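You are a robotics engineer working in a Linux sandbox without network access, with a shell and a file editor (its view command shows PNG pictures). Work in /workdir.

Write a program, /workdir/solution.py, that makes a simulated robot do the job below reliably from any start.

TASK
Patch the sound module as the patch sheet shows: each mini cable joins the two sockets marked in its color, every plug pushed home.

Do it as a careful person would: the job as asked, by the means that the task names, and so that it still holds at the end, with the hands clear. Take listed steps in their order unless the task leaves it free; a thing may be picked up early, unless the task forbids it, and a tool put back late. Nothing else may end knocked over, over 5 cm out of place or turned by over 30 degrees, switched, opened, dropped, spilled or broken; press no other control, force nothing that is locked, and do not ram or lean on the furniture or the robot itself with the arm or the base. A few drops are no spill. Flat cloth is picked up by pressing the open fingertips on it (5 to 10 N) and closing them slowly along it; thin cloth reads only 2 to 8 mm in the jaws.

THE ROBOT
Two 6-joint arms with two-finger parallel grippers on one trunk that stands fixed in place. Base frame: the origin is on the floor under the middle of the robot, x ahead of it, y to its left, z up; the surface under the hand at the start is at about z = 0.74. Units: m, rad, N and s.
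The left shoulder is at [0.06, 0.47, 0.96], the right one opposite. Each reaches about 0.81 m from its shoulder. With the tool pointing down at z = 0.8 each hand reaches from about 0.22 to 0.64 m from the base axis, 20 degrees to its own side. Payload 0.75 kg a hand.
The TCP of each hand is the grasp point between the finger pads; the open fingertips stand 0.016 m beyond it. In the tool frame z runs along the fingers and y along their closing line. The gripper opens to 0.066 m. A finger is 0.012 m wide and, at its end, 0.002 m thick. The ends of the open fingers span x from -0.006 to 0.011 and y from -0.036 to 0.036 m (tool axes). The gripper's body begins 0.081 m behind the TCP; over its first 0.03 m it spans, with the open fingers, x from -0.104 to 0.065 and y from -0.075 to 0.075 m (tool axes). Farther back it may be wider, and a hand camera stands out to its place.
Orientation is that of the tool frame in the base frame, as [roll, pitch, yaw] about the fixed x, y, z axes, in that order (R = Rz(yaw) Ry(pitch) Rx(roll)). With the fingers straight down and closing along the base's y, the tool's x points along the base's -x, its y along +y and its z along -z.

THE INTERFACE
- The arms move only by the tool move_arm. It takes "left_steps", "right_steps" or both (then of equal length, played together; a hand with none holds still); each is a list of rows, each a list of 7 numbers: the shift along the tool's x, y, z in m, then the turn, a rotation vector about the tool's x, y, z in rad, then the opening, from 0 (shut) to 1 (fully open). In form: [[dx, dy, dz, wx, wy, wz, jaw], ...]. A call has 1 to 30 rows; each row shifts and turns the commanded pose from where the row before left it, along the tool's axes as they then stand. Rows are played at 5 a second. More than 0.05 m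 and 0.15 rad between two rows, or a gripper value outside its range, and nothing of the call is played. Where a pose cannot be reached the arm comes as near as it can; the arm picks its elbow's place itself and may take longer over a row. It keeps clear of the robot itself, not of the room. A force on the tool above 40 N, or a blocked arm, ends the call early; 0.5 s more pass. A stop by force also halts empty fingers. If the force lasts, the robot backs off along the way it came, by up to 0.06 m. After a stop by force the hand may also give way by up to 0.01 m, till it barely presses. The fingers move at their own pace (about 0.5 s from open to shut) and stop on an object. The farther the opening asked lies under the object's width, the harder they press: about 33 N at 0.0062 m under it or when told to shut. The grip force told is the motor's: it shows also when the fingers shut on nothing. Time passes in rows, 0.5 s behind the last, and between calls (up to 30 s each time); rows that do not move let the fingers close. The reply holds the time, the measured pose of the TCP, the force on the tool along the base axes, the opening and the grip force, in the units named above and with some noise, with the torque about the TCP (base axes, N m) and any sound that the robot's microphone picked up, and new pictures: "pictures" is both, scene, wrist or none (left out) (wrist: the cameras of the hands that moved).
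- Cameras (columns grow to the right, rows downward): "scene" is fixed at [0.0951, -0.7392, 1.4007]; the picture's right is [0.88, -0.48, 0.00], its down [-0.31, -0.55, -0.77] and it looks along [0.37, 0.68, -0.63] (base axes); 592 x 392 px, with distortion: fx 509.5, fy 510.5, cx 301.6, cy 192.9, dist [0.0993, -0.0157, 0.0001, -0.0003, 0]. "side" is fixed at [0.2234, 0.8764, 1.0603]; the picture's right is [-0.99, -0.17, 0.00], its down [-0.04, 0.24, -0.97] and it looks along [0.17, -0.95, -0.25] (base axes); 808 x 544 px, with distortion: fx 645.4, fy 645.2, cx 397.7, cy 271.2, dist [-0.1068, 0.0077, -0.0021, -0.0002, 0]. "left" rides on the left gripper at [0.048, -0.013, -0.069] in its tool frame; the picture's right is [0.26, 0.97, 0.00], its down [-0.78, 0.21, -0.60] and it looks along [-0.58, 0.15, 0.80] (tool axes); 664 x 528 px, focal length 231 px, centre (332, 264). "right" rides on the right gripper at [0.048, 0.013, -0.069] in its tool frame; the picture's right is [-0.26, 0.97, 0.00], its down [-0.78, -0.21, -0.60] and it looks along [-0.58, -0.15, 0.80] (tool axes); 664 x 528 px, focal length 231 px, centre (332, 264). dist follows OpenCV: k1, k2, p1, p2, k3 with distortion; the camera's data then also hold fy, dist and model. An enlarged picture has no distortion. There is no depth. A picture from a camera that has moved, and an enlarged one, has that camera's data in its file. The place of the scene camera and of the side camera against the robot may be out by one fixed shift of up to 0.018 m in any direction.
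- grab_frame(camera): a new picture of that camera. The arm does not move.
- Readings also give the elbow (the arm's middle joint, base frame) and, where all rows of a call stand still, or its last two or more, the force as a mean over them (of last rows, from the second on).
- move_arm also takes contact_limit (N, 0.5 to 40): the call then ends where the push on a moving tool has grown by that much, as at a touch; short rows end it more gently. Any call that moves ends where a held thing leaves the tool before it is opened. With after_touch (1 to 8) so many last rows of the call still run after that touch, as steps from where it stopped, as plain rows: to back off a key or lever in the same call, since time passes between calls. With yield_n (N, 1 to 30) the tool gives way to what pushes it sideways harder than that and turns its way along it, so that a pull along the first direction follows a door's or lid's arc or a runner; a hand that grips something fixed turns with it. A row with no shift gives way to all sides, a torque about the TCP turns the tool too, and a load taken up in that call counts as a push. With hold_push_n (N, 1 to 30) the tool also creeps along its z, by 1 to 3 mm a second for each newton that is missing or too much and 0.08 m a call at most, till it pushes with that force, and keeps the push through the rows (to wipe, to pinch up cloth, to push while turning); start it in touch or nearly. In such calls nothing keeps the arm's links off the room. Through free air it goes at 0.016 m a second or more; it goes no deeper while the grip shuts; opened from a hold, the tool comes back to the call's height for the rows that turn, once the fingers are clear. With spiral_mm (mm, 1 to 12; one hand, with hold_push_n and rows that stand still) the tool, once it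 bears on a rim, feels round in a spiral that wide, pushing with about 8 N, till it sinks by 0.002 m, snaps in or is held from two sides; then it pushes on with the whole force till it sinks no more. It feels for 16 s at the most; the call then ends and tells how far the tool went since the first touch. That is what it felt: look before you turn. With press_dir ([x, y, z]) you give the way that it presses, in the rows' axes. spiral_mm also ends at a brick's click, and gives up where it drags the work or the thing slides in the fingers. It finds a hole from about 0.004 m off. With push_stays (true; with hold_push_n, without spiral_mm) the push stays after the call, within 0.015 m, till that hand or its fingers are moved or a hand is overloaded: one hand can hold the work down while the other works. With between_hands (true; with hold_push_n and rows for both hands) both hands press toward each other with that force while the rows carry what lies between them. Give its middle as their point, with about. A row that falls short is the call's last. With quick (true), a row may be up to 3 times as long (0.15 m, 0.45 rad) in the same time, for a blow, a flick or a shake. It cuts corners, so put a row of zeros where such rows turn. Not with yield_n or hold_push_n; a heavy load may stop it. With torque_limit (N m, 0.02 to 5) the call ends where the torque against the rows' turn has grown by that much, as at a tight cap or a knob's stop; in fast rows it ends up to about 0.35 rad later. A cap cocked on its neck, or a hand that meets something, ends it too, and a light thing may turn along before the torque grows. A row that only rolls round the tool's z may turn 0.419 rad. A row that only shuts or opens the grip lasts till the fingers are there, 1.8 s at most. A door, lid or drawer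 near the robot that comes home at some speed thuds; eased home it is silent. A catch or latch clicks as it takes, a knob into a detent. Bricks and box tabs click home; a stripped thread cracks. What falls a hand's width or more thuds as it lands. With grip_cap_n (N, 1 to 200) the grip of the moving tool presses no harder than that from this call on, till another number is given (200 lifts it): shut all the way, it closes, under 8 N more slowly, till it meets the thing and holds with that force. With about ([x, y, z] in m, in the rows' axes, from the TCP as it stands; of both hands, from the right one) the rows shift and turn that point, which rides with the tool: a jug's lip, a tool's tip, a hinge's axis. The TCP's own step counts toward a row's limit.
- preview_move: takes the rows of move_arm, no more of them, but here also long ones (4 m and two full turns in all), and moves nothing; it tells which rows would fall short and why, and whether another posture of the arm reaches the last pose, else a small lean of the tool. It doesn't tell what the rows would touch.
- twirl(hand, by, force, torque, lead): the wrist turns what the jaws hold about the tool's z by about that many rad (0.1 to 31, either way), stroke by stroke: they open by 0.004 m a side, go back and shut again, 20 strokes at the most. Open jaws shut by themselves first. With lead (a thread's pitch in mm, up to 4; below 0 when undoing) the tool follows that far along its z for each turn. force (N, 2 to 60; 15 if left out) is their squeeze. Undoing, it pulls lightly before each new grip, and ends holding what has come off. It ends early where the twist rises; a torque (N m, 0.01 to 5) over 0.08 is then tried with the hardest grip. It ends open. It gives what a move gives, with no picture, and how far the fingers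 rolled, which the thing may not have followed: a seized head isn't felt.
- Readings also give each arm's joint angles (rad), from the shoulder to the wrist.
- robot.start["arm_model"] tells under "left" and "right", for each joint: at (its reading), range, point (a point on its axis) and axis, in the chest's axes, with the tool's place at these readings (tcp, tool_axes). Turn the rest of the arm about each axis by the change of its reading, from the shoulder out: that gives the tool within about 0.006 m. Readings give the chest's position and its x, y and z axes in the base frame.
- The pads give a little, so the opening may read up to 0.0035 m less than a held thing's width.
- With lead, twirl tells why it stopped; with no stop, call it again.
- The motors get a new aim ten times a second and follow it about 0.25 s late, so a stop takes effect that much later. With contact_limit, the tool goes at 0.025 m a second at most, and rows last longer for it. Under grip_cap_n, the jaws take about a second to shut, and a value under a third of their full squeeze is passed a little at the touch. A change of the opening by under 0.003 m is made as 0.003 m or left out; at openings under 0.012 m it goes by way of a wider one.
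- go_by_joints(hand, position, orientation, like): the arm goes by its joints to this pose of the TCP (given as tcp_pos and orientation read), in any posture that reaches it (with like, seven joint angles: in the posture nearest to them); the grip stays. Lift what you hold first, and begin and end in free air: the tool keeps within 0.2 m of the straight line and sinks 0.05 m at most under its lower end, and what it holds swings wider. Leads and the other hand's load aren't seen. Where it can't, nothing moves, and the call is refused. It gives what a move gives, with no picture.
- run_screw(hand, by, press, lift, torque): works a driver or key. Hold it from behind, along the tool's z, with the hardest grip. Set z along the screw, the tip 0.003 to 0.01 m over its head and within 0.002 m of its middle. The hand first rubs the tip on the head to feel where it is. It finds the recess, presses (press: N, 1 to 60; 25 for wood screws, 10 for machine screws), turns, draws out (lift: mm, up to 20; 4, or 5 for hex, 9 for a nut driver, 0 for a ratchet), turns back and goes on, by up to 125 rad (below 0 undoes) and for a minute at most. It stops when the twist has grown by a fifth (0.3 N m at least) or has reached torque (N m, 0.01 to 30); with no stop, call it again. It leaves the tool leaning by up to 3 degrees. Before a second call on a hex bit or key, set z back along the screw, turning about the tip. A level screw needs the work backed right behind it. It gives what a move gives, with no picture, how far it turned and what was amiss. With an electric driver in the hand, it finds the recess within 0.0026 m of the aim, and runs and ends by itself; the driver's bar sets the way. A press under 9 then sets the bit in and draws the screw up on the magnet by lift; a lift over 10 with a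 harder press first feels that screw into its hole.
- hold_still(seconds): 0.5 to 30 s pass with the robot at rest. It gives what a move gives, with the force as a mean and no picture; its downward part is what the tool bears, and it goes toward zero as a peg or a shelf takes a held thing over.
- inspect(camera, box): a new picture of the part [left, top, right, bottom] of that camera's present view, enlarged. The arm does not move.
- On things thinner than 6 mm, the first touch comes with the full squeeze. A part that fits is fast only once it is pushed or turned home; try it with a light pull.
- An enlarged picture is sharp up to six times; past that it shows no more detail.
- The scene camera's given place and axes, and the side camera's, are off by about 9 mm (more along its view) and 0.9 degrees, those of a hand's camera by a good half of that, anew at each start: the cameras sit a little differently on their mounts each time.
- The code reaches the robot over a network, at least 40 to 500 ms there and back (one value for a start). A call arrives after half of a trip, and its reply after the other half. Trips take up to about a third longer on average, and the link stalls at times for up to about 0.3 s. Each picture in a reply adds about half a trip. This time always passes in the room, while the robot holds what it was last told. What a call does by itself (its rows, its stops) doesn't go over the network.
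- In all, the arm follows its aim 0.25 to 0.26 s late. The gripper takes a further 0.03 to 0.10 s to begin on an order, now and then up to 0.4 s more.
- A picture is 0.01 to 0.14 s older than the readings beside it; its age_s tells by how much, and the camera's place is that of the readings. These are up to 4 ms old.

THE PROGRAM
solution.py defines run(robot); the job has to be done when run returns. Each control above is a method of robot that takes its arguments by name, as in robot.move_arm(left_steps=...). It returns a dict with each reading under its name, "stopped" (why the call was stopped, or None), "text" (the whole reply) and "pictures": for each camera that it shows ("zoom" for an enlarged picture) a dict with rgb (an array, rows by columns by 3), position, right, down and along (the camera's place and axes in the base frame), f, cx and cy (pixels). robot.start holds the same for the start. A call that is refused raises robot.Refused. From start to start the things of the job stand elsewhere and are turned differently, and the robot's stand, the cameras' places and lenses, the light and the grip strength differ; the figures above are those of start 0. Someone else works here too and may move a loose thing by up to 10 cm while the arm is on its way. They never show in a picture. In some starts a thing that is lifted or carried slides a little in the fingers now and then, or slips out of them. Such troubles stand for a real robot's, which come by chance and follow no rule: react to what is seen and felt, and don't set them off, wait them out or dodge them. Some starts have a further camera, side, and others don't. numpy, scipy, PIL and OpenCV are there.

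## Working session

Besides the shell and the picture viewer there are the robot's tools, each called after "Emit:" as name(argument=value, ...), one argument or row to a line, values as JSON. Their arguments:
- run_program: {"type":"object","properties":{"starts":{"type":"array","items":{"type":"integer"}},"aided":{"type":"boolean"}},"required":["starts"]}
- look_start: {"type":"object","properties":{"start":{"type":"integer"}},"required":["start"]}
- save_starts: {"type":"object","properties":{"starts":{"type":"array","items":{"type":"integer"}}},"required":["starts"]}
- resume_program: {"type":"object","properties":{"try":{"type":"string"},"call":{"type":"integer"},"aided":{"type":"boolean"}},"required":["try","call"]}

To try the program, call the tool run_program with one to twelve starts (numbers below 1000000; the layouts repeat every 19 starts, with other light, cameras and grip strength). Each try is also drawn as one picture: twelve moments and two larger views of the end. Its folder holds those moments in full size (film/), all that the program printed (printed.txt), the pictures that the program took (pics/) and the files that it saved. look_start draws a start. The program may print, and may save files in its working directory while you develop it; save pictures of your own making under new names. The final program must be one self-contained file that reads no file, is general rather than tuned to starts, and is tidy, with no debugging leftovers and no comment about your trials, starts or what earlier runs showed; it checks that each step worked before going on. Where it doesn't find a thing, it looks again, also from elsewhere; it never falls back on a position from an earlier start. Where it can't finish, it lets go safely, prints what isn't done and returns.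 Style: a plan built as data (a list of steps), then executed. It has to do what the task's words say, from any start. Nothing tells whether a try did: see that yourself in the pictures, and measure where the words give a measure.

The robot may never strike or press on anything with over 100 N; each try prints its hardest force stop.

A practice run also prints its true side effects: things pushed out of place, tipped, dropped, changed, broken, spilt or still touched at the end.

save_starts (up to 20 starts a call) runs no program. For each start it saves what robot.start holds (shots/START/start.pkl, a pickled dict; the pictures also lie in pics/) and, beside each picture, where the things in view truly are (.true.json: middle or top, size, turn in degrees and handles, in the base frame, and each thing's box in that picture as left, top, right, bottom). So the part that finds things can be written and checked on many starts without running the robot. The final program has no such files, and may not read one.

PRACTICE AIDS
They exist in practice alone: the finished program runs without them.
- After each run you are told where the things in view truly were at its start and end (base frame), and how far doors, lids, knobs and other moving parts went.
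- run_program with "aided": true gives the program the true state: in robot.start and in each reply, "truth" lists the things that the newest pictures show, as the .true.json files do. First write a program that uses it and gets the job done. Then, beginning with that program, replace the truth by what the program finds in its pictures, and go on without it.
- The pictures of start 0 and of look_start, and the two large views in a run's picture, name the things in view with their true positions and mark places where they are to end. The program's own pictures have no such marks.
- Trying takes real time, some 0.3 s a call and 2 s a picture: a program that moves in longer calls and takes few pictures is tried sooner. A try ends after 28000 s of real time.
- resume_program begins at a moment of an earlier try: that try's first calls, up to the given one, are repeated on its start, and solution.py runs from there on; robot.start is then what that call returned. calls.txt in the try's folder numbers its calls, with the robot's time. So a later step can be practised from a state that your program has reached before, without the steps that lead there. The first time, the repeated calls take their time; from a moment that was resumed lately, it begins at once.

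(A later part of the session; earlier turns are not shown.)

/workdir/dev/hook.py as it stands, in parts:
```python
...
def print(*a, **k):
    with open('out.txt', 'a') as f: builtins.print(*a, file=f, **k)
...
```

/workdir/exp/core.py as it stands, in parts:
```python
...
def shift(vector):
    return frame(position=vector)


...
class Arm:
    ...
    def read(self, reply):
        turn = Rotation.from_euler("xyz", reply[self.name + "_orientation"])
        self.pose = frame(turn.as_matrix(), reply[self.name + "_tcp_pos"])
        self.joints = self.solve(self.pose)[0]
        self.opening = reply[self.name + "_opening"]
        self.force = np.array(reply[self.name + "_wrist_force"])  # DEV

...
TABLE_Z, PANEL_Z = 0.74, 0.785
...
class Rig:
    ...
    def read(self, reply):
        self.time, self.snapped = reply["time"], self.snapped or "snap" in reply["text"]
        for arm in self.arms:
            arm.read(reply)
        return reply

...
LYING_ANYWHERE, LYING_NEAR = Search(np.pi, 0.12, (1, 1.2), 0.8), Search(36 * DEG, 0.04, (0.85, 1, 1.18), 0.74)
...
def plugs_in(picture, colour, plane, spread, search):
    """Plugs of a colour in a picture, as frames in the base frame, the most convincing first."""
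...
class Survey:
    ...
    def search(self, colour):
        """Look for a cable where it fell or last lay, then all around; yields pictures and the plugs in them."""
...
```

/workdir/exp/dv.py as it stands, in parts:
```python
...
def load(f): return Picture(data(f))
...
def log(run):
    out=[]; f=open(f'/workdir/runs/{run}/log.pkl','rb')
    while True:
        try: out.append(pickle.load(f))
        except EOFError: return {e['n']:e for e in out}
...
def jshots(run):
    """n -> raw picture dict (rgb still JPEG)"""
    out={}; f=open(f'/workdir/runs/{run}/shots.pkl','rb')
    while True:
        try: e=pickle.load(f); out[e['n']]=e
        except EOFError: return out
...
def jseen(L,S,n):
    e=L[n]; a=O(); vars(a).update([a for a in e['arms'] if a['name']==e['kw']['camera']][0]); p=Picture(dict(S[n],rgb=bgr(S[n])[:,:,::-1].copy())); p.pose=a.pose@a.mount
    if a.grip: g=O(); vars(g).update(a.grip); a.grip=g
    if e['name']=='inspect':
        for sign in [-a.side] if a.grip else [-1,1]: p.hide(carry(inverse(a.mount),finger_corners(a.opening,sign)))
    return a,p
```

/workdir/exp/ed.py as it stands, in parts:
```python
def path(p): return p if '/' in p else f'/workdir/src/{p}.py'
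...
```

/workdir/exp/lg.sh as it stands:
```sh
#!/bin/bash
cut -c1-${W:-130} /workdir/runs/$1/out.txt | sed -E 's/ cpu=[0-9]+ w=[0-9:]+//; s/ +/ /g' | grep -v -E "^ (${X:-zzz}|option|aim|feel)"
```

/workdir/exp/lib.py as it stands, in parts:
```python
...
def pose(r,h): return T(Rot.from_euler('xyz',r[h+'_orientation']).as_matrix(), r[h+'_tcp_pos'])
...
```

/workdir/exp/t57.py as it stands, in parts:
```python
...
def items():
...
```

```bash
cd /workdir/exp && cat > t202.py <<'E'
from dv import *
import os
# merit of the best lying plug in the first close picture of each pick
rows=[]
for run in sorted(os.path.basename(d) for d in glob.glob('/workdir/runs/03[47]_start*')):
    if not os.path.exists(f'/workdir/runs/{run}/shots.pkl'): continue
    L=log(run); S=jshots(run); txt=open(f'/workdir/runs/{run}/out.txt').read().splitlines()
    for i,l in enumerate(txt):
        m=re.match(r'\[(\d+) .*\] pick (\w+)',l)
        if not m or m[2] not in ('orange','yellow'): continue
        n0,col=int(m[1]),m[2]
        ns=[n for n in sorted(S) if n>n0 and S[n]['cam']!='scene'][:3]
        pl=next((x for x in txt[i+1:i+8] if x.startswith('   pick')),None)
        if not pl: continue
        pos=np.array([float(v) for v in re.findall(r'\] \w+ \[([^\]]*)\]',pl)[0].split()])
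        rows.append((run,col,pos,[(n,S[n],L[n]) for n in ns]))
pickle.dump(rows,open('lying.pkl','wb')); print(len(rows))
E
python3 t202.py; cat > t203.py <<'E'
from dv import *
import core
rows=pickle.load(open('lying.pkl','rb'))
def merits():
    out=[]
    for run,col,pos,shots in rows:
        r=[]
        for n,s,e in shots[:2]:
            a,p=jseen({n:e},{n:s},n); p.tint=getattr(a,'tint',0.0)
            plugs_in(p,col,shift([pos[0]+.027,pos[1],TABLE_Z+.008]),0.07,LYING_ANYWHERE)
            r.append(max([m for _,m in plugs_in.last]+[0]))
        out.append(r)
    return np.array(out)
if __name__=='__main__':
    M=merits()
    for col in ('orange','yellow'):
        k=[i for i,r in enumerate(rows) if r[1]==col]
        print(col,np.sort(M[k,0]).round(2)); print(col,np.sort(M[k,1]).round(2))
    for r,m in zip(rows,M):
        if m.min()<.9: print(r[0],r[1],r[3][0][0],m.round(2))
E
time python3 t203.py
```

```text
49
orange [0.   0.   0.   0.   0.   0.   0.67 0.69 0.89 0.91 0.95 0.95 0.96 0.98 0.98 0.99 0.99 0.99 1.   1.02 1.02 1.02 1.03 1.04 1.06]
orange [0.   0.   0.8  0.82 0.82 0.84 0.85 0.87 0.87 0.88 0.9  0.9  0.96 0.96 0.97 0.97 0.98 0.99 1.   1.01 1.02 1.02 1.02 1.05 1.07]
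yellow [0.56 0.57 0.9  0.94 0.98 0.98 1.   1.03 1.03 1.04 1.05 1.06 1.07 1.07 1.07 1.08 1.09 1.09 1.1  1.11 1.11 1.12 1.14 1.16]
yellow [0.   0.   0.79 0.86 0.9  0.91 0.95 0.97 0.98 0.98 1.   1.   1.01 1.02 1.06 1.06 1.06 1.07 1.08 1.08 1.09 1.11 1.12 1.14]
034_start61 orange 461 [1.02 0.88]
034_start62 orange 459 [0.   1.02]
034_start64 orange 617 [0.99 0.85]
034_start65 yellow 92 [0.94 0.79]
034_start68 orange 502 [0. 1.]
034_start69 yellow 125 [0.56 0.  ]
034_start69 yellow 152 [0.57 0.  ]
034_start69 orange 626 [0.   1.05]
037_start72 orange 473 [0.99 0.87]
037_start73 orange 493 [0.96 0.82]
037_start74 yellow 102 [1.09 0.86]
037_start74 orange 525 [0.  0.8]
037_start74 orange 542 [0.69 0.  ]
037_start74 orange 561 [0.67 0.  ]
037_start78 orange 450 [0.98 0.87]
037_start79 orange 451 [1.06 0.9 ]
037_start80 orange 526 [0.   0.82]
037_start81 orange 574 [0.89 0.84]
037_start82 orange 536 [0.   1.02]
real	0m53.054s
user	0m53.054s
sys	0m0.269s
```

```bash
cd /workdir/exp && cat > t204.py <<'E'
from dv import *
run='037_start74'; L=log(run); S=jshots(run)
for n in [n for n in sorted(S) if 523<n<575 and S[n]['cam']!='scene']:
    a,p=jseen(L,S,n); p.tint=a.tint
    r=plugs_in(p,'orange',shift([.361,-.275,TABLE_Z+.008]),0.07,LYING_ANYWHERE)
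    print(n,S[n]['cam'],a.pose[:3,3].round(2),[round(float(m),2) for _,m in plugs_in.last], np.percentile(p.rgb[...,0],[90,99,99.9]))
E
python3 t204.py
```

```text
525 left [0.37 0.4  0.89] [] [210. 241. 246.]
527 right [ 0.41 -0.19  0.89] [0.8] [217. 230. 237.]
529 right [ 0.37 -0.27  0.81] [0.7] [225. 239. 242.]
531 right [ 0.36 -0.27  0.81] [0.7] [223. 237. 243.]
533 right [ 0.36 -0.27  0.81] [0.68] [210. 227. 234.]
538 left [0.3  0.24 1.1 ] [] [224. 244. 252.]
539 right [ 0.3  -0.24  1.1 ] [] [222. 249. 253.]
542 right [ 0.38 -0.27  0.89] [0.69] [227. 239. 247.]
544 left [0.36 0.4  0.89] [] [218. 250. 255.]
546 right [ 0.41 -0.19  0.89] [0.81] [220. 233. 240.]
548 right [ 0.36 -0.27  0.81] [0.7] [222. 235. 238.]
550 right [ 0.36 -0.27  0.81] [0.69] [224. 238. 243.]
552 right [ 0.36 -0.27  0.81] [0.68] [194. 210. 217.]
557 left [0.3  0.24 1.1 ] [] [213. 232. 240.]
558 right [ 0.3  -0.24  1.1 ] [] [198. 222. 226.]
561 right [ 0.38 -0.27  0.89] [0.68, 0.63, 0.43] [223. 236. 243.]
563 left [0.36 0.4  0.89] [] [203. 233. 238.]
565 right [ 0.41 -0.18  0.89] [0.77] [220. 229. 234.]
567 right [ 0.37 -0.27  0.81] [0.71] [222. 235. 238.]
569 right [ 0.35 -0.27  0.78] [0.71] [240. 255. 255.]
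571 right [ 0.37 -0.27  0.77] [0.7, 0.64] [206. 229. 233.]
573 right [ 0.36 -0.27  0.76] [0.87, 0.61] [197. 232. 238.]
```

```bash
cd /workdir && W=150 X="home|over|approach" exp/lg.sh 037_start82 | grep -B62 -A22 "did not find" | grep -v "^ grip" | cut -c1-130
```

```text
 pin [ 1.3 -3.1 9. ] [ 0.3 -0.9] 234 0.71 [-1.7 3.4 2.2] 5
 pin [-0. -1.4 7. ] [-0.9 -0.7] 234 0.72 [-1.6 5.8 2.6] 6
 standing 1.09 [-0.2 -1.4 -0.6] [-0.9 0. ] rim 0.4 held [ 0.6 -1.7 -0.7] [-2.8 3.9 5.1]
 try -0.3 [ 0.9 -0.1 -0.5] 1.5
 pin [ 1. -4.3 3.9] [-0.6 -1. ] 235 0.73 [-0.3 -0.4 0.4] 6
 pin [ 1.6 -6.1 12. ] [-0.3 -1.6] 234 0.72 [-0.5 1. 0.6] 6
 pin [ 2.5 -0.9 11.2] [-0.5 -1.3] 229 0.71 [-0.3 3.4 1.2] 6
 pin [ 2.2 -3.1 11.3] [-0.3 -1. ] 238 0.72 [-0.9 0.9 0.5] 6
 standing 1.06 [-0.1 -2.3 0.4] [-2.2 -0.5] rim -0.9 held [ 0.8 -2.3 0.1] [-1.1 1.4 1.2]
 try -1.5 [-0.1 0. 0.1] 1.5
 pin [ 2.4 -6.6 15. ] [-0.2 -2.2] 237 0.72 [ 1. -2.4 -0.1] 6
 pin [-1.5 -2.6 9.9] [-1.9 -1.8] 242 0.73 [-1.4 2.6 0.8] 6
 pin [-0.5 -3.1 11. ] [-1.6 -1.9] 236 0.71 [0. 0.4 0.4] 6
 standing 1.07 [-2. -1.6 -0.4] [-4.3 -0.9] rim 0.4 held [-1.5 -1.6 -0.5] [-2.3 3.4 1.6]
 try 0.9 [ 0.7 -0.1 -0.4] 1.5
 pin [-0.5 -4.3 10.8] [-1.5 -1.9] 233 0.71 [-1.5 2.8 0.5] 6
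 pin [ 4.3 -5.3 15.5] [ 0. -2.6] 222 0.68 [-0.1 1.8 0.7] 6
 pin [ 2.8 -4.3 13.7] [-0.6 -2.7] 232 0.71 [ 0.1 0.3 -0.6] 6
 pin [ 2.7 -3.9 13.4] [-0.6 -2.6] 231 0.71 [ 0.3 -1.1 0. ] 6
 standing 1.08 [ 0.5 -1.8 0.5] [-2.9 -1.7] rim -1.2 held [ 1.5 -1.9 0. ] [-1.2 2.4 2.2]
 try -0.3 [-0. 0. 0.] 1.5
 pin [ 2.3 -4.6 11.4] [-0.6 -2.6] 239 0.73 [-0.7 2.3 -0.5] 6
 pin [ 1. -2.3 9.7] [-1.2 -2.2] 240 0.74 [-0.1 2. 0.3] 6
 standing 1.04 [ 0.3 -1.5 3.3] [-1.9 -1.3] rim -3.8 held [ 1.1 -1.7 2.9] [-2.1 2. 1.9]
 try -2.7 [-1. 0.1 0.6] 3.6
 pin [ 4.9 -6.8 23. ] [-0.1 -3.5] 242 0.83 [ 0.9 -2.7 -0.6] 6
 pin [-4.7 -3.1 13.6] [-3.1 -2.6] 244 0.74 [0.3 0.3 0.3] 6
 pin [-1.2 -1.6 16.2] [-2.1 -2.6] 234 0.71 [-0.4 0.6 0.6] 6
 pin [-2.2 -2.8 15.5] [-2.2 -2.4] 235 0.7 [-1.1 2.7 0.8] 6
 standing 1.14 [-5.2 -1.3 -0.5] [-7.9 -1. ] rim 1.2 held [-4.1 -1.4 -0.5] [-1.8 2.9 2.8]
 try 2.1 [ 0.7 -0.1 -0.4] 2.3
 pin [-2.7 -4.2 11.1] [-2.1 -2.2] 234 0.73 [-0.4 1.1 -0.2] 6
 pin [ 6.8 -5.3 19.4] [ 0.6 -3.3] 241 0.83 [ 0.3 -0.1 1.3] 6
 pin [ 3. -3.4 15.7] [-0.3 -2.7] 226 0.68 [-0.1 -0.7 0.3] 6
 pin [ 3.7 -3.7 16.1] [-0.3 -2.8] 219 0.67 [-1.5 2. 0.6] 6
 pin [ 6.2 -3.5 18.4] [ 0.5 -2.7] 214 0.67 [-1.6 2.9 1.6] 6
 pin [ 3.8 -4.8 16.6] [-0.1 -2.6] 223 0.68 [-2.1 4.2 0.6] 6
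 standing 1.0 [ 0.3 -2.3 0.6] [-2.5 -0.5] rim -1.2 held [ 2.9 -3. -0.6] [-1.2 2.4 2.4]
red: the red plug did not find its socket
[309 t=457] recover red
[314 t=464] hover ('left', (0, 3), 48)
 hover 1.02 [-1.13 0.81 1.46 1.39 0.61 -1.89]
 panel [ 5.1 -17.8 -0.1] 363 0.9
[317 t=470] enter ('left', (0, 3), 48)
 pin [ 2.2 0.8 31.3] [-0.3 -0.4] 243 0.85 [-3. 4.6 1.7] 2
 pin [-1.5 -1.5 10.1] [0.1 0.2] 240 0.75 [-2.8 4.9 1.4] 3
 crossing 0
 try -0.3 [0. 0. 0.] 1.5
 pin [ 1.4 -2.3 12. ] [1.3 0. ] 239 0.75 [-1.7 4.2 2.2] 4
 standing 1.08 [ 1.4 -0.4 -3.5] [3.8 1.1] rim 3.7 held [ 0.9 -0.6 -3.9] [-2. 4.2 2.5]
 drive 5 False [-0.2 0.9 -4.1] [-0.8 3.6 7.4]
 standing 1.09 [-0.3 -0. -7.2] [-2.7 2.3] rim 6.8 held [ 2.3 -0.8 -7.6] [-0.8 3.6 7.4]
[327 t=484] push_home ('left', (0, 3), 48)
 HEARD 328 heard: snap
 drive 30 True [-1. 1. -6.4] [-1.6 2.2 4.8]
 standing 0.89 [ 0.2 0.2 -14.3] [0.3 0.7] rim 14.3 held [ 0.3 0.5 -19.6] [-1.6 2.2 4.8]
[332 t=491] pick purple
```

```bash
cd /workdir && cat dev/d3.py; sed -n 1,200p exp/mock.py
```

```text
def crowd(job, side, colour):
    """Practice only: sweep a cable's plugs against the module's cheek."""
    arm = job.arms[side < 0]; rig, panel = job.rig, job.world.panel
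    picture, plugs = next(job.survey.search(colour))
    P = np.array([carry(inverse(panel), on_axis(p, PLUG_MIDDLE)) for p in plugs]); print('plugs', P.round(3))
    arm.jaw = 0
    axes = panel[:3, :3] @ about(X, -side * 25 * DEG) @ attitude(0, 0)
    for dx, gap in ((0.05, 0.012), (0.0, 0.02), (0.035, 0.01)):
        y0 = max(abs(P[:, 1]).max() + 0.025, 0.255)
        def at(y, z): return frame(axes, carry(panel, (P[:, 0].mean() + dx, side * y, 0)) * (1, 1, 0) + z * Z)
        rig.route({arm: arm.solve(at(y0, 0.8))[0]})
        rig.straight(arm, at(y0, 0.765), pace=0.4)
        rig.press(arm, np.array([at(y0, 0.757)] * 2 + [at(y, 0.755) for y in np.linspace(y0, 0.166 + gap + 0.007, 14)]), np.ones(16))
        print('swept', carry(inverse(panel), arm.pose[:3, 3]).round(3), arm.force)
        rig.straight(arm, shift(0.05 * Z + 0.015 * side * panel[:3, 1]) @ arm.pose, pace=0.4)
    arm.jaw = 1.0
    rig.robot.grab_frame(camera='scene')


def run(robot):
    number = int(os.getcwd().rsplit('start', 1)[1])
    job = fresh(robot)
    try:
        if number >= 2000:
            while not job.patching.order and (plan := job.plan()):
                job.perform(plan)
            side, colour = (1, 'green') if number % 2 else (-1, 'blue')
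            try: crowd(job, side, colour)
            except Trouble as e: print('crowd', e); job.recover('x', e)
        if 2000 <= number < 3000:
            while job.troubles[colour] < 6 and not job.rig.holders() and job.rig.time < 170:
                job.perform([Step(colour, job.handling.pick, [colour])])
            print('RESULT', colour, bool(job.rig.holders()), job.troubles[colour], dict(job.handling.partings), job.rig.time)
            job.rig.robot.grab_frame(camera='scene')
            return
        while (plan := job.plan()) and job.troubles.total() < 20:
            job.perform(plan)
        job.finish()
    except Exception: tb()
import sys; sys.path.insert(0,'/workdir/exp')
import core, pickle, time, traceback, numpy as np
from core import *
np.set_printoptions(precision=3, suppress=True, linewidth=190)
LAY=pickle.load(open('/workdir/exp/lay.pkl','rb'))
WIRING={'green':[(1,1),(1,2)],'yellow':[(1,0),(1,3)],'red':[(0,3),(2,4)],'purple':[(0,1),(1,4)],'blue':[(0,4),(2,5)],'orange':[(0,2),(1,5)]}
V='-v' in sys.argv; BAND='-b' in sys.argv
core.print=(lambda *a,**k: print(*a)) if V else (lambda *a,**k: print('    !',*a) if not str(a[0]).startswith(' ') else None)
class Fake:
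    class Refused(Exception): pass
    def __init__(s,n):
        s.start=pickle.load(open(f'/workdir/shots/{n}/start.pkl','rb')); s.arms=[Arm(h,s.start) for h in HANDS]
        s.cmd={a.name:a.pose.copy() for a in s.arms}; s.t=0; s.job=None; s.worst={}; s.step=''; s.times={}; s.info=None; s.band=None; s.needs={}
    def tick(s,dt): s.t+=dt; s.times[s.step.split()[0]]=s.times.get(s.step.split()[0],0)+dt
    def reply(s,text=''):
        r=dict(text=text,stopped=None,time=s.t)
        for a in s.arms:
            T=a.links(a.joints)[0]
            r.update({a.name+'_tcp_pos':T[:3,3],a.name+'_orientation':Rotation.from_matrix(T[:3,:3]).as_euler('xyz'),a.name+'_opening':a.opening,a.name+'_wrist_force':[0,0,0]})
        return r
    def note(s,k,v):
        if v<s.worst.get(k,(9,))[0]: s.worst[k]=(round(float(v),3),s.step,s.info)
    def move_arm(s,**kw):
        n=max(len(kw.get(a.name+'_steps',[])) for a in s.arms); assert 1<=n<=30,n
        pressing=sys._getframe(2).f_code.co_name=='press'
        for i in range(n):
            for a in s.arms:
                if a.name+'_steps' in kw:
                    row=np.array(kw[a.name+'_steps'][i]); assert length(row[:3])<=.05 and length(row[3:6])<=.15 and 0<=row[6]<=1,(row,s.step)
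                    s.cmd[a.name]=s.cmd[a.name]@frame(rotation(row[3:6]),row[:3]); q,m=a.solve(s.cmd[a.name])
                    a.joints=np.clip(a.joints,q-a.play(q),q+a.play(q)); a.opening=row[6]*.066 or .0095
                    s.info=(a.name,[sys._getframe(k).f_code.co_name for k in (2,3,4)],i,n,q.round(2).tolist()); s.note('margin',m)
                    if not pressing and s.job.world.panel is not None:
                        g=s.job.world.gaps(a,a.joints)
                        if 'pick' not in s.step or 'swivel' in s.info[1]: s.note('table',g[0])
                        s.note('deck',g[1:4].min()); s.note('module',g[4:6].min())
                        if len(g)>7: s.note('plugs',g[6:-1].min() if a.opening<.02 else 1)
                        if len(g)>6: s.note('sheet',g[-1])
            s.note('arms',gap_between(s.arms,[a.joints for a in s.arms]))
            s.band_step()
        s.tick(n/5+0.8)
        return s.reply('snap' if pressing and n==7 and sys._getframe(4).f_code.co_name=='snaps_in' and sys._getframe(3).f_locals['force']>10 else '')
    def band_step(s):
        J=s.job; G=[a.grip for a in J.arms]; col=[g.colour for g in G if g]
        if not col or not BAND: s.band=None; return
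        plugs=[]
        for a,g in zip(s.arms,G):
            if g: plugs.append(a.links(a.joints)[0]@g.plug)
            else:
                k=[k for k in J.world.seated if J.world.entered[k]==col[0]]
                if not k: s.band=None; return
                plugs.append(plug_frame(J.world.socket(k[0]),-Z,PIN))
        E=np.array([on_axis(p,PLUG_END+.012) for p in plugs]); S=[a.spheres(a.joints) for a in s.arms]
        C=np.vstack([c for c,r in S]); R=np.hstack([r for c,r in S])+.001
        if s.band is None: s.band=np.linspace(E[0],E[1],40); s.prev=(E,C)
        E0,C0=s.prev; n=int(max(abs(C-C0).max(),abs(E-E0).max())/.002)+2; B=s.band
        for f in np.linspace(0,1,n+1)[1:]:
            c=C0+(C-C0)*f; B[[0,-1]]=E0+(E-E0)*f
            for it in range(3):
                for _ in range(2): B[1:-1]=(B[:-2]+B[2:]+B[1:-1])/3
                d=B[1:-1,None]-c; l=length(d); B[1:-1]+=(d/l[...,None]*(R-l).clip(0)[...,None]).sum(1)
            w=np.r_[0,np.cumsum(length(np.diff(B,axis=0)))]; B=np.transpose([np.interp(np.linspace(0,w[-1],40),w,x) for x in B.T])
        s.band=B; s.prev=(E,C); need=w[-1]+.024; s.needs.setdefault(s.step,[]).append(round(need*1000))
        if not (s.info[1][1]=='straight' and s.info[1][2]=='take_hanging'): s.note('-need',-need)
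    def grab_frame(s,camera): pass
    def hold_still(s,seconds): s.tick(seconds+.3); return s.reply()
class Pic:
    def __init__(s,pose): s.pose=pose
    def shows(s,p): return np.ones(p.shape[:-1],bool)
    def likeness(s,c): return np.zeros((8,8),np.float32)
    def clear(s,p): return np.zeros(p.shape[:-1],bool)
    def pixel(s,p): return p[...,:2]*0
def trial(n,seed=0):
    rng=np.random.default_rng(n+100*seed); L=LAY[n]; robot=Fake(n); job=robot.job=Job(robot)
    def look(arm,target=None,size=0):
        robot.tick(.4)
        if target is not None:
            px=arm.lens.pixel(carry(inverse(arm.pose@arm.mount),target)); robot.note('view',min(px.min(),(arm.lens.size-px).min())/1000)
        return Pic(arm.pose@arm.mount)
    job.rig.look=look
    PANEL.find=lambda p,g,s,m=(): inverse(p.pose)@L['panel']; PANEL.last=(0,0,0); core.find_mount=lambda p,m,o: m; core.warm_cast=lambda *a: 0
    def read_sheet():
        guess=frame(about(Y,-SHEET_SLOPE),job.world.panel[:3,3]+(0.22,0,0.135)); job.world.sheet=guess@shift(0.04*Z)
        arm=sorted(job.arms,key=lambda arm:-arm.side*guess[1,3])[0]; other=job.rig.other(arm)
        job.rig.route({arm:job.survey.view(arm,guess[:3,3],0.36,60*DEG),other:other.home}); job.world.sheet=L['sheet']; job.world.wiring=WIRING
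    job.survey.read_sheet=read_sheet
    lying={c:[plug_frame(np.array(p),about(Z,np.radians(y-90))[:,0],0.025) for p,y in v.items()] for c,v in L['plugs'].items()}
    for c in WIRING: lying.setdefault(c,[plug_frame(np.array([.38,-.4,.745]),-X,.025)])
    hang={}
    def plugs_in(picture,colour,plane,spread,*a):
        holders=[a for a in job.arms if a.grip]
        if holders:
            if 0 not in hang or length(hang[0][:3,2]-plane[:3,0])>1e-3: hang[0]=plug_frame(plane[:3,3]+rng.normal(size=3)*(.025,.025,.005)*(1 if spread>.05 else .4),unit(-Z+rng.normal(size=3)*.12),PLUG_MIDDLE)
            return [hang[0]]
        return [p for p in lying[colour] if length(on_axis(p,PLUG_MIDDLE)[:2]-plane[:2,3])<spread+.01]
    core.plugs_in=plugs_in
    def fit_grip(arm,picture):
        g=arm.grip
        if not hasattr(g,'seen'):
            g.seen=1
            if sys._getframe(3).f_code.co_name=='press_rear': g.plug=Hold(rng.uniform(57,63)*DEG,rng.uniform(.024,.029),rng.uniform(.002,.005)).plug()
            else: g.plug=plug_frame(on_axis(g.plug,.033),unit(g.plug[:3,2]+(.03,0,-.03)+rng.normal(size=3)*(.03,.1,.03)),.033+rng.normal()*.0015)
        return True
    core.fit_grip=lambda arm,picture: (fit_grip(arm,picture),setattr(arm.grip,'unseen',0))[0]; core.fit_plug=lambda picture,likeness,plug,*a: (plug,1)
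    for name in ('take_standing','swivel','lift','take_hanging','hover','spread','enter','push_home','put_down','resting'):
        for o in (job.handling,job.patching):
            if hasattr(o,name):
                def wrap(f,name=name):
                    def g(*a):
                        before=robot.step
                        robot.step=' '.join([name+('.pick' if name in ('swivel','put_down') else ''),(before+' -').split()[1]]+[f'{e.arm.name[0]}{e.socket}{round(float(e.hold.angle)/DEG)}' for e in a[:1] if isinstance(e,End)])
                        if V: print(robot.step)
                        try: return f(*a)
                        finally: robot.step=before
                    return g
                setattr(o,name,wrap(getattr(o,name)))
    if '-f' in sys.argv:
        done=set(); H=job.handling; P=job.patching
        def once(k): return k not in done and not done.add(k)
        plug_in=P.plug_in; let_go=H.let_go; swivel=H.swivel; cs=list(WIRING); cs=cs[n%6:]+cs[:n%6]
        def my_plug_in(c):
            half=bool(set(WIRING[c])&job.world.seated); arm=job.rig.holders()[0]
            if c==cs[0] and half and once(c):
                at=arm.pose[:3,3]*(1,1,0)+(-.03,0,0); at[2]=.79 if job.world.over_module(at,0) else .745
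                lying[c]=[plug_frame(at,about(Z,rng.uniform(0,6.3))[:,0],PLUG_MIDDLE)]; arm.opening=0; job.rig.check_grips()
            if c==cs[1] and half and once(c): arm.grip.plug=Hold(72*DEG,.03,.004).plug(); raise Trouble('fault bad last')
            if c==cs[2] and once(c): job.troubles[c]+=3; raise Trouble('fault restart')
            return plug_in(c)
        my_plug_in.__name__='plug_in'; P.plug_in=my_plug_in
        def my_let_go(arm):
            if not arm.grip.socket and arm.pose[2,3]<.8:
                p=arm.pose@arm.grip.plug; lying[arm.grip.colour]=[plug_frame(on_axis(p,.03)*(1,1,0)+.745*Z,level(p[:3,2]),.03)]
            let_go(arm)
        H.let_go=my_let_go
        def my_swivel(arm,pose):
            swivel(arm,pose)
            if arm.grip.colour==cs[3] and once(cs[3]): arm.grip.plug=Hold(75*DEG,.03,.004).plug()
        H.swivel=my_swivel
    t0=time.process_time()
    def named(step):
        def f(*a):
            robot.step=f"{step.action.__name__} {step.subject} "+' '.join(f'{e.arm.name[0]}{e.socket}{round(float(e.hold.angle)/DEG)}' for e in a[:1] if isinstance(e,End))
            if V: print(robot.step)
            step.action(*a)
        return step._replace(action=f)
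    while plan:=job.plan(): job.perform([named(s) for s in plan])
    robot.step='finish'; job.finish()
    print(n,'seated',len(job.world.seated),'t',round(robot.t),'cpu',round(time.process_time()-t0),dict(job.troubles),''.join(c[0] for c in job.patching.order))
    lim=dict(margin=-.03,table=.005,deck=.01,module=.001,plugs=.003,sheet=.01,arms=.02,view=.03); lim["-need"]=-.28
    print('    ',{k:v for k,v in robot.worst.items() if v[0]<lim[k]})
    if V: print(*[f'{k} {v[::2]}' for k,v in robot.needs.items() if max(v)>275],sep='\n')
    return robot
Arm.give=lambda s,f: np.zeros(6)
if __name__=='__main__':
    for n in [int(a) for a in sys.argv[1:] if a.isdigit()] or range(19):
        try: r=trial(n)
        except Exception: print(n,traceback.format_exc(limit=-1)[-300:])
    print({k:round(v) for k,v in r.times.items()})
```

```bash
cd /workdir/exp && cat > t205.py <<'E'
import re,glob,numpy as np
np.set_printoptions(precision=1,suppress=True,linewidth=200)
import collections
cnt=collections.Counter()
for f in sorted(glob.glob('/workdir/runs/03[347]_start*/out.txt')):
    seq=None; out=[]
    for l in open(f):
        if l.startswith('['):
            if seq: out.append((head,seq))
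            seq=[] if '] enter' in l else None; head=re.sub(r' cpu.*\]',']',l.strip()); want=False
        elif seq is not None:
            if l.startswith('    try'): want=True
            m=re.search(r'standing.*held \[([^\]]*)\]',l)
            if m and want: seq.append([float(v) for v in m[1].split()]); want=False
    for h,s in out:
        cnt[len(s)]+=1
        if len(s)>1: print(f.split('/')[3],h,' '.join(str(np.array(x)) for x in s))
print(sorted(cnt.items()))
E
python3 t205.py
```

```text
033_start49 [183 t=290] enter ('left', (1, 0), 48) [ 0.8 -1.  -0.8] [-0.7 -2.  -1.5]
033_start50 [264 t=375] enter ('right', (2, 5), 48) [ 1.1  1.3 -1.3] [ 0.4  1.1 -1.6]
033_start50 [299 t=419] enter ('left', (0, 4), 48) [ 2.8 -1.9 -0.5] [ 3.4 -2.9 -2.1] [-0.6  0.8 -4.6]
033_start50 [675 t=972] enter ('right', (2, 4), 48) [ 0.9  1.9 -0.4] [ 2.   2.3 -0.4] [ 0.4  0.7 -0.6] [2.8 1.  0.2] [ 0.1  0.5 -1.1] [-2.  -0.3 -1.1]
033_start54 [160 t=219] enter ('left', (1, 0), 48) [ 1.2 -0.2 -0.6] [ 0.9  0.  -3.4]
033_start54 [371 t=480] enter ('left', (0, 1), 48) [ 1.6 -0.8 -1.4] [ 1.4 -0.6 -2.7]
033_start56 [410 t=565] enter ('left', (0, 4), 48) [-1.1 -2.3 -1.1] [ 1.5 -1.4 -0.8] [ 0.7 -1.  -0.6] [ 2.6 -1.1 -0.7] [ 3.3 -1.4 -0.4] [-1.2  0.8 -0.4] [ 3.4 -0.5 -0.6]
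033_start56 [493 t=646] enter ('left', (0, 4), 48) [ 0.1 -1.3 -0.3] [ 0.1 -0.6 -3. ]
033_start57 [298 t=444] enter ('left', (0, 1), 48) [ 0.8 -0.6 -1.1] [ 1.5  0.  -2.4]
033_start58 [136 t=206] enter ('right', (1, 3), 48) [ 0.6  1.1 -0.8] [ 0.1  0.1 -3.9]
033_start58 [350 t=494] enter ('left', (0, 4), 48) [-6.  -3.3 -0. ] [-2.5 -1.9  1.3] [-2.3  0.8  0.1] [ 3.4 -1.1  0. ] [ 2.7 -1.2  0. ] [ 0.2  0.2 -3.2]
033_start60 [414 t=544] enter ('left', (0, 4), 48) [ 1.7 -0.2 -1. ] [ 1.7 -3.8 -0.2] [-0.4 -2.  -0.2] [ 2.5  0.5 -1.6]
033_start60 [506 t=650] enter ('right', (1, 5), 48) [ 0.8  0.2 -1.1] [ 0.9 -0.1 -3.2]
034_start62 [122 t=210] enter ('left', (1, 0), 48) [ 4.8 -0.1 -0.2] [ 0.7 -0.  -2. ]
034_start63 [122 t=200] enter ('left', (1, 1), 48) [-0.8 -1.4 -0.7] [ 1.8 -2.8  0. ] [-1.4 -0.7 -0.8] [-0.5 -1.2 -1.3] [-0.  -2.3 -1.5] [-2.8 -0.1 -3.2] [ 3.3 -0.6 -0.2]
034_start63 [295 t=443] enter ('right', (1, 3), 48) [1.4 1.7 1.6] [-1.4 -0.  -0.1] [-1.5  0.2 -0.2] [0.3 0.4 1.2] [-1.7  0.6  0.1] [-1.1  0.8 -0.7] [5.5 0.5 0.6]
034_start63 [441 t=647] enter ('right', (2, 4), 48) [ 1.4  1.  -1. ] [ 1.6 -0.2 -2.4]
034_start63 [537 t=796] enter ('left', (0, 1), 48) [ 1.1 -0.2 -1.2] [-0.2 -1.2 -0.3] [ 1.   0.  -3.2]
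034_start63 [738 t=1127] enter ('right', (1, 5), 48) [0.5 1.4 0.2] [-0.7  3.4  0.3] [ 0.2 -0.1 -2.5]
034_start64 [257 t=498] enter ('right', (2, 4), 48) [-0.7  2.5  0. ] [-0.7 -0.4 -1.9]
034_start65 [234 t=361] enter ('left', (0, 4), 48) [-2.6 -3.   1.2] [-5.  -4.2  1.1] [-8.1 -1.4 -0.1] [-1.1 -3.3  0.1] [ 0.1  0.2 -3.6]
034_start68 [538 t=836] enter ('right', (1, 5), 48) [-0.2  1.3 -0.3] [ 0.7  1.1 -0.6] [ 0.5 -0.2 -2.9]
034_start69 [69 t=118] enter ('left', (1, 1), 48) [ 1.6 -0.8 -0.6] [ 3.6 -1.7  0.3] [-0.2 -0.7 -1.3]
034_start69 [390 t=572] enter ('right', (2, 5), 48) [ 0.6  0.7 -1.1] [ 0.9  0.9 -1.9]
034_start69 [461 t=679] enter ('right', (2, 4), 48) [ 1.2  0.6 -0.4] [2.5 4.7 1.9] [ 2.3 -2.6  0.1] [ 3.1  1.9 -0.2] [ 0.   1.1 -0.3] [ 0.6 -0.8 -0.4] [ 1.7  4.2 -0.2]
034_start69 [600 t=850] enter ('left', (0, 3), 48) [ 1.1 -1.8  0.2] [ 0.   1.1 -0.9]
034_start69 [662 t=949] enter ('right', (1, 5), 48) [ 1.5 -0.8 -0.8] [-1.4  0.9  0.2]
034_start71 [68 t=114] enter ('right', (1, 2), 48) [ 0.3 -1.5 -0.7] [ 0.2 -0.2 -1.9]
037_start72 [323 t=521] enter ('left', (0, 1), 48) [ 1.1 -0.8 -0.6] [1.8 0.9 0.3] [-0.3  0.3 -5.3]
037_start77 [81 t=144] enter ('left', (1, 1), 48) [ 1.6 -1.5 -0.7] [ 1.4 -1.  -3.2]
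037_start78 [205 t=319] enter ('right', (2, 4), 48) [ 0.9  0.7 -1. ] [ 1.  -0.5 -1.2]
037_start78 [508 t=754] enter ('left', (0, 2), 48) [ 3.9 -1.1 -0.2] [ 1.9 -0.  -3.7]
037_start79 [427 t=670] enter ('left', (0, 4), 48) [ 1.7 -1.9  0.4] [-1.7 -0.2 -3.5]
037_start80 [482 t=652] enter ('left', (0, 4), 48) [ 1.3 -1.4 -1.5] [ 1.5 -0.4 -1.3]
037_start81 [425 t=673] enter ('left', (0, 1), 48) [ 0.8 -0.3 -1.4] [-0.  -0.1 -3.9]
037_start81 [632 t=1013] enter ('left', (0, 2), 48) [ 1.8 -1.2 -0.4] [ 0.4 -0.6 -3.3]
037_start82 [241 t=377] enter ('left', (0, 3), 48) [ 0.6 -1.7 -0.7] [ 0.8 -2.3  0.1] [-1.5 -1.6 -0.5] [ 1.5 -1.9  0. ] [ 1.1 -1.7  2.9] [-4.1 -1.4 -0.5] [ 2.9 -3.  -0.6]
[(1, 383), (2, 22), (3, 6), (4, 1), (5, 1), (6, 2), (7, 5)]
```

```bash
cd /workdir; ls; wc -l src/*.py; cat src/g_rig.py
```

```text
build.py
dev
exp
pics
runs
shots
solution.py
src
src_023
src_024
src_025
src_026
src_028
src_029
src_030
src_031
src_032
src_033
src_034
src_035
src_037
src_old
start0
v
   100 src/a_geometry.py
   124 src/b_arm.py
    86 src/c_picture.py
   197 src/d_board.py
   209 src/e_plug.py
    77 src/f_world.py
   238 src/g_rig.py
   165 src/h_survey.py
   538 src/i_hold.py
   458 src/j_socket.py
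    96 src/k_job.py
     7 src/l_run.py
  2295 total


# ------------------------------------------------------------ moving, looking

ROW_SHIFT, ROW_TURN, CALL_ROWS = 0.047, 0.142, 28
CABLE_REACH = 0.21
# How far a way may be bowed up, bowed inward, and drawn toward the straight line.
DETOURS = sorted(itertools.product((0, 0.03, 0.07, 0.12, -0.04), (0, 0.04, 0.08, 0.13), (0, 0.06)), key=length)


def row_sizes(aims):
    """For each step of the arms' joint commands, its size as a share of what one row may have."""
    steps = np.array([arm.steps(aim) for arm, aim in aims.items()])
    return np.maximum(length(steps[..., :3]) / ROW_SHIFT, length(steps[..., 3:]) / ROW_TURN).max(0)


def resampled(track, way, marks):
    return np.transpose([np.interp(marks, way, joint) for joint in track.T])


class Rig:
    """Both arms: straight moves, routes around obstacles, pushes, grips and pictures."""

    def __init__(self, robot, world):
        self.robot, self.world = robot, world
        self.arms = [Arm(name, robot.start) for name in HANDS]
        self.dropped = {}  # for each colour, where its cable was let go or lost
        self.time, self.snapped = 0.0, False  # the robot's time, and whether a plug has been heard to snap in
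        self.chance, self.whim = np.random.default_rng(0), 0.0  # after trouble, choices vary a little

    def other(self, arm):
        return self.arms[arm is self.arms[0]]

    def holders(self):
        return [arm for arm in self.arms if arm.grip]

    def read(self, reply):
        self.time, self.snapped = reply["time"], self.snapped or "snap" in reply["text"]
        for arm in self.arms:
            arm.read(reply)
        return reply

    def check_grips(self):
        lost = [arm for arm in self.arms if arm.grip and arm.opening < 0.004]
        for arm in lost:
            colour, arm.grip = arm.grip.colour, None
            self.dropped[colour] = arm.pose[:3, 3]
        if lost:
            raise Trouble(f"the {colour} cable slipped out of the {lost[0].name} hand")

    def command(self, aims, free=False, **options):
        """One call of move_arm through joint commands for some arms; returns its reply. Free moves touch nothing."""
        before = {arm: arm.joints for arm in aims}
        way = np.r_[0, np.cumsum(np.floor(row_sizes(aims) / 1.04) + 1)]  # a step that is too long is split
        aims = {arm: resampled(aim, way, np.arange(way[-1] + 1)) for arm, aim in aims.items()}
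        rows = {arm.name + "_steps": [[*row, arm.jaw] for row in arm.steps(aim).tolist()] for arm, aim in aims.items()}
        reply = self.read(self.robot.move_arm(**rows, **options))
        short = re.search(r"out of reach.*?row (\d+)", reply["text"])
        for arm, aim in aims.items():
            aim = aim[:int(short[1])] if short else aim
            arm.lead = np.zeros(6) if reply["stopped"] else aim[-1] - arm.joints
            if free and not reply["stopped"]:
                arm.follow(before[arm], aim)
        return {**reply, "short": bool(short)}

    def play(self, tracks, pace=0.85, eased=False, **options):
        """Play joint tracks of equal length, one for each moving arm.

        pace is the share of full speed. An eased move starts and ends softly, so that cables swing little.
        With a contact limit, tells whether a touch ended the move.
        """
        aims = {arm: arm.aims(track) for arm, track in tracks.items()}
        way = np.r_[0, np.cumsum(row_sizes(aims) + 1e-9)]
        rows = way[-1] / pace * (np.pi / 2 if eased else 1)
        calls = int(rows / CALL_ROWS) + 1
        shares = np.linspace(0, 1, int(rows / calls) + 2)
        for done in range(calls):
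            marks = way[-1] * (done + (np.sin(shares * np.pi / 2) ** 2 if eased else shares)) / calls
            reply = self.command({arm: resampled(aim, way, marks) for arm, aim in aims.items()}, free=True, **options)
            astray = max(abs(arm.lead).max() for arm in aims)
            for arm in aims:
                arm.lead = arm.lead.clip(-arm.play(arm.joints), arm.play(arm.joints))
            self.check_grips()
            if reply["stopped"] and "contact_limit" in options:
                return True
            if reply["stopped"] or reply["short"] or astray > 0.1:
                raise HeldUp(f"a move ended early ({reply['stopped'] or 'it fell short'})")
        return False

    def track(self, arm, poses):
        """Joints through poses that begin near the present one."""
        joints, margin = arm.solve(poses)
        if margin.min() < min(-0.12, arm.solve(arm.pose)[1] - 0.03) or abs(np.diff([arm.joints, *joints], axis=0)).max() > 0.6:
            raise Trouble(f"the {arm.name} hand cannot go straight there")
        return joints

    def straight(self, arm, pose, pace=0.6, **options):
        """Move the tool along a straight line."""
        return self.play({arm: self.track(arm, blend(arm.pose, pose, np.linspace(0, 1, 13)[1:]))}, pace, **options)

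    def withdraw(self, arm, distance):
        """Draw the hand back along its fingers; where it lacks room, more upward or toward its shoulder."""
        rises, inward = combinations(np.array([0, 0.5, 1, 2, 6]), np.array([0, 1, 3]))
        ways = np.outer(rises, Z) + np.outer(inward, unit(arm.shoulder - arm.pose[:3, 3])) - arm.pose[:3, 2]
        poses = shift(distance * unit(ways)) @ arm.pose
        joints, margin = arm.solve(poses)
        other = self.other(arm)
        gaps = np.c_[self.world.gaps(arm, joints), gap_between((arm, other), (joints, other.joints))]
        costs = 0.2 * np.sqrt(rises) + 0.8 * np.sqrt(inward) + crowding(gaps, 0.025).sum(1) + (1 - margin / 0.05).clip(0) ** 2
        self.straight(arm, poses[costs.argmin()], pace=0.4)

    def nudge(self, arm, turns, free=True):
        """Turn the shoulder and the wrist from where they stand by each row of turns; the other joints relax."""
        aims = arm.aims(arm.joints + turns)
        aims[1:] = np.where(SHOULDER + WRIST, aims[1:], arm.joints)
        if self.command({arm: aims}, free)["stopped"]:
            raise Trouble(f"the {arm.name} hand has met something")
        self.check_grips()

    def press(self, arm, poses, forces):
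        """Go through poses, one a row, with the joints wound up to push straight down with these forces."""
        aims = arm.aims(self.track(arm, poses)) + np.outer([0, *forces], arm.give(-Z))
        reply = self.command({arm: aims})
        if reply["short"]:
            self.set_jaw(arm, arm.jaw * FULL_OPENING)
        self.check_grips()
        return reply

    def tether(self, places):
        """The length spanned by a cable that is held at both ends, for the hands at these places."""
        ends = [place for arm, place in zip(self.arms, places) if arm.grip]
        held = [arm.grip.colour for arm in self.arms if arm.grip]
        ends += [self.world.socket(socket) + 0.02 * Z for socket, colour in self.world.entered.items() if [colour] == held]
        return length(ends[0] - ends[1]) if len(ends) == 2 else np.zeros(len(places[0]))

    def way(self, arm, goal, detour, floor):
        """The way to joint angles with a detour: its joints, its places, and its lack of room."""
        parts = np.linspace(0, 1, 25)
        joints = arm.joints + np.outer(parts, goal - arm.joints)
        poses = arm.links(joints)[0]
        if any(detour):
            up, inward, straighter = detour
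            places = poses[:, :3, 3]
            bow = np.sin(np.pi * parts)[:, None] ** 0.7 * (up * Z + inward * level(arm.shoulder - places))
            swing = places - np.linspace(places[0], places[-1], len(parts))
            poses = shift(bow - swing * min(1, straighter / (length(swing).max() + 1e-9))) @ poses
            joints, margin = arm.solve(poses)
            if margin.min() < min(0, margin[0]) - 0.02 or abs(np.diff(joints, axis=0)).max() > 0.45:
                return joints, poses[:, :3, 3], np.inf
        lack = shortfall(self.world.gaps(arm, joints), 0.035) + shortfall(poses[:, 2, 3] - floor, 0)
        if self.world.hanging and not arm.grip:
            lack += 0.3 * shortfall(self.world.gaps(arm, joints, boxes=[self.world.hanging]), 0.035)
        return joints, poses[:, :3, 3], lack

    def ways(self, goals, floor):
        """The joint tracks to goals with the least detours that leave room, and their lack of room."""
        way = functools.cache(lambda arm, detour: self.way(arm, goals.get(arm, arm.joints), detour, floor))
        choices = itertools.product(*(DETOURS if arm in goals else DETOURS[:1] for arm in self.arms))
        least, best = np.inf, None
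        for detours in sorted(choices, key=lambda detours: length(detours).sum()):
            tracks, places, lacks = zip(*map(way, self.arms, detours))
            # A cable between the hands must not be drawn taut, nor get so slack that a loop of it catches on them.
            span = self.tether(places)
            lack = sum(lacks) + shortfall(CABLE_REACH - span, 0) + 0.2 * all(arm.grip for arm in self.arms) * shortfall(span, 0.19)
            if lack < least:
                lack += shortfall(gap_between(self.arms, tracks), 0.04)
            if lack < least:
                least, best = lack, tracks
            if least < 0.003:
                break
        return {arm: track[1:] for arm, track in zip(self.arms, best) if arm in goals}, least

    def route(self, goals, floor=0.0):
        """Move arms to joint goals, clear of things and above a floor; together, or else one after the other."""
        tracks, lack = self.ways(goals, floor)
        if lack > 0.015 and len(goals) == 2:
            for first in self.arms:
                postures = [goals[arm] if arm is first else arm.joints for arm in self.arms]
                places = [arm.links(joints)[0][None, :3, 3] for arm, joints in zip(self.arms, postures)]
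                early, early_lack = self.ways({first: goals[first]}, floor)
                if early_lack < 0.01 and gap_between(self.arms, postures) > 0.04 and self.tether(places) < CABLE_REACH + 0.02:
                    self.play(early, eased=bool(first.grip))
                    tracks, lack = self.ways(goals, floor)
                    break
        if lack > 0.035:
            raise Trouble("there is no clear way for the hands")
        with self.retracing(tracks):
            self.play(tracks, eased=any(arm.grip for arm in goals))

    @contextlib.contextmanager
    def retracing(self, tracks):
        """If the arms are held up on these tracks, take them a little way back; all the way if a cable joins them."""
        try:
            yield
        except HeldUp:
            reached = np.argmin(sum(length(track - arm.joints) for arm, track in tracks.items()))
            first = 0 if len(self.holders()) == 2 else max(0, reached - 5)
            self.play({arm: track[first:reached + 1][::-1] for arm, track in tracks.items()}, pace=0.5)
            raise

    def cheapest(self, arm, poses, costs, what, room=0.03, further=lambda joints: 0):
        """The joints of the reachable pose that costs least, obstacles and further costs included."""
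        joints, margin = arm.solve(poses)
        costs = costs + cramp(margin) + self.whim * self.chance.normal(size=len(margin))
        best = np.argsort(costs)[:150]
        costs = costs[best] + 2 * crowding(self.world.gaps(arm, joints[best]), room).sum(-1) + further(joints[best])
        if costs.min() == np.inf:
            raise Trouble(f"the {arm.name} hand cannot reach {what}")
        return joints[best[costs.argmin()]]

    def wait(self, seconds):
        self.read(self.robot.hold_still(seconds=seconds))
        self.check_grips()

    def set_jaw(self, arm, opening, **options):
        """Open or shut the fingers where the hand stands, with the joints relaxed."""
        arm.jaw = min(1.0, opening / FULL_OPENING)
        self.command({arm: np.array([arm.joints + arm.lead, arm.joints])}, **options)

    def look(self, arm, target=None, size=0.0):
        """A picture from the hand, enlarged to about size metres around a target; fingers marked as hidden."""
        if target is None:
            picture = Picture(self.robot.grab_frame(camera=arm.name)["pictures"][arm.name])
        else:
            point, lens = carry(inverse(arm.pose @ arm.mount), target), arm.lens
            half = lens.size / 2 * min(1, size * lens.focus / max(point[2], 0.05) / lens.size[1])
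            middle = np.clip(lens.pixel(point), half, lens.size - half)
            box = np.r_[middle - half, middle + half].round().astype(int).tolist()
            picture = Picture(self.robot.inspect(camera=arm.name, box=box)["pictures"]["zoom"])
            for sign in [-arm.side] if arm.grip else [-1, 1]:
                picture.hide(carry(inverse(arm.mount), finger_corners(arm.opening, sign)))
        picture.pose, picture.tint = arm.pose @ arm.mount, arm.tint
        return picture


def cramp(margin):
    """A cost for postures near the joints' limits; infinite beyond them."""
    return np.where(margin > 0, (1 - margin / 0.25).clip(0) ** 2, np.inf)
```

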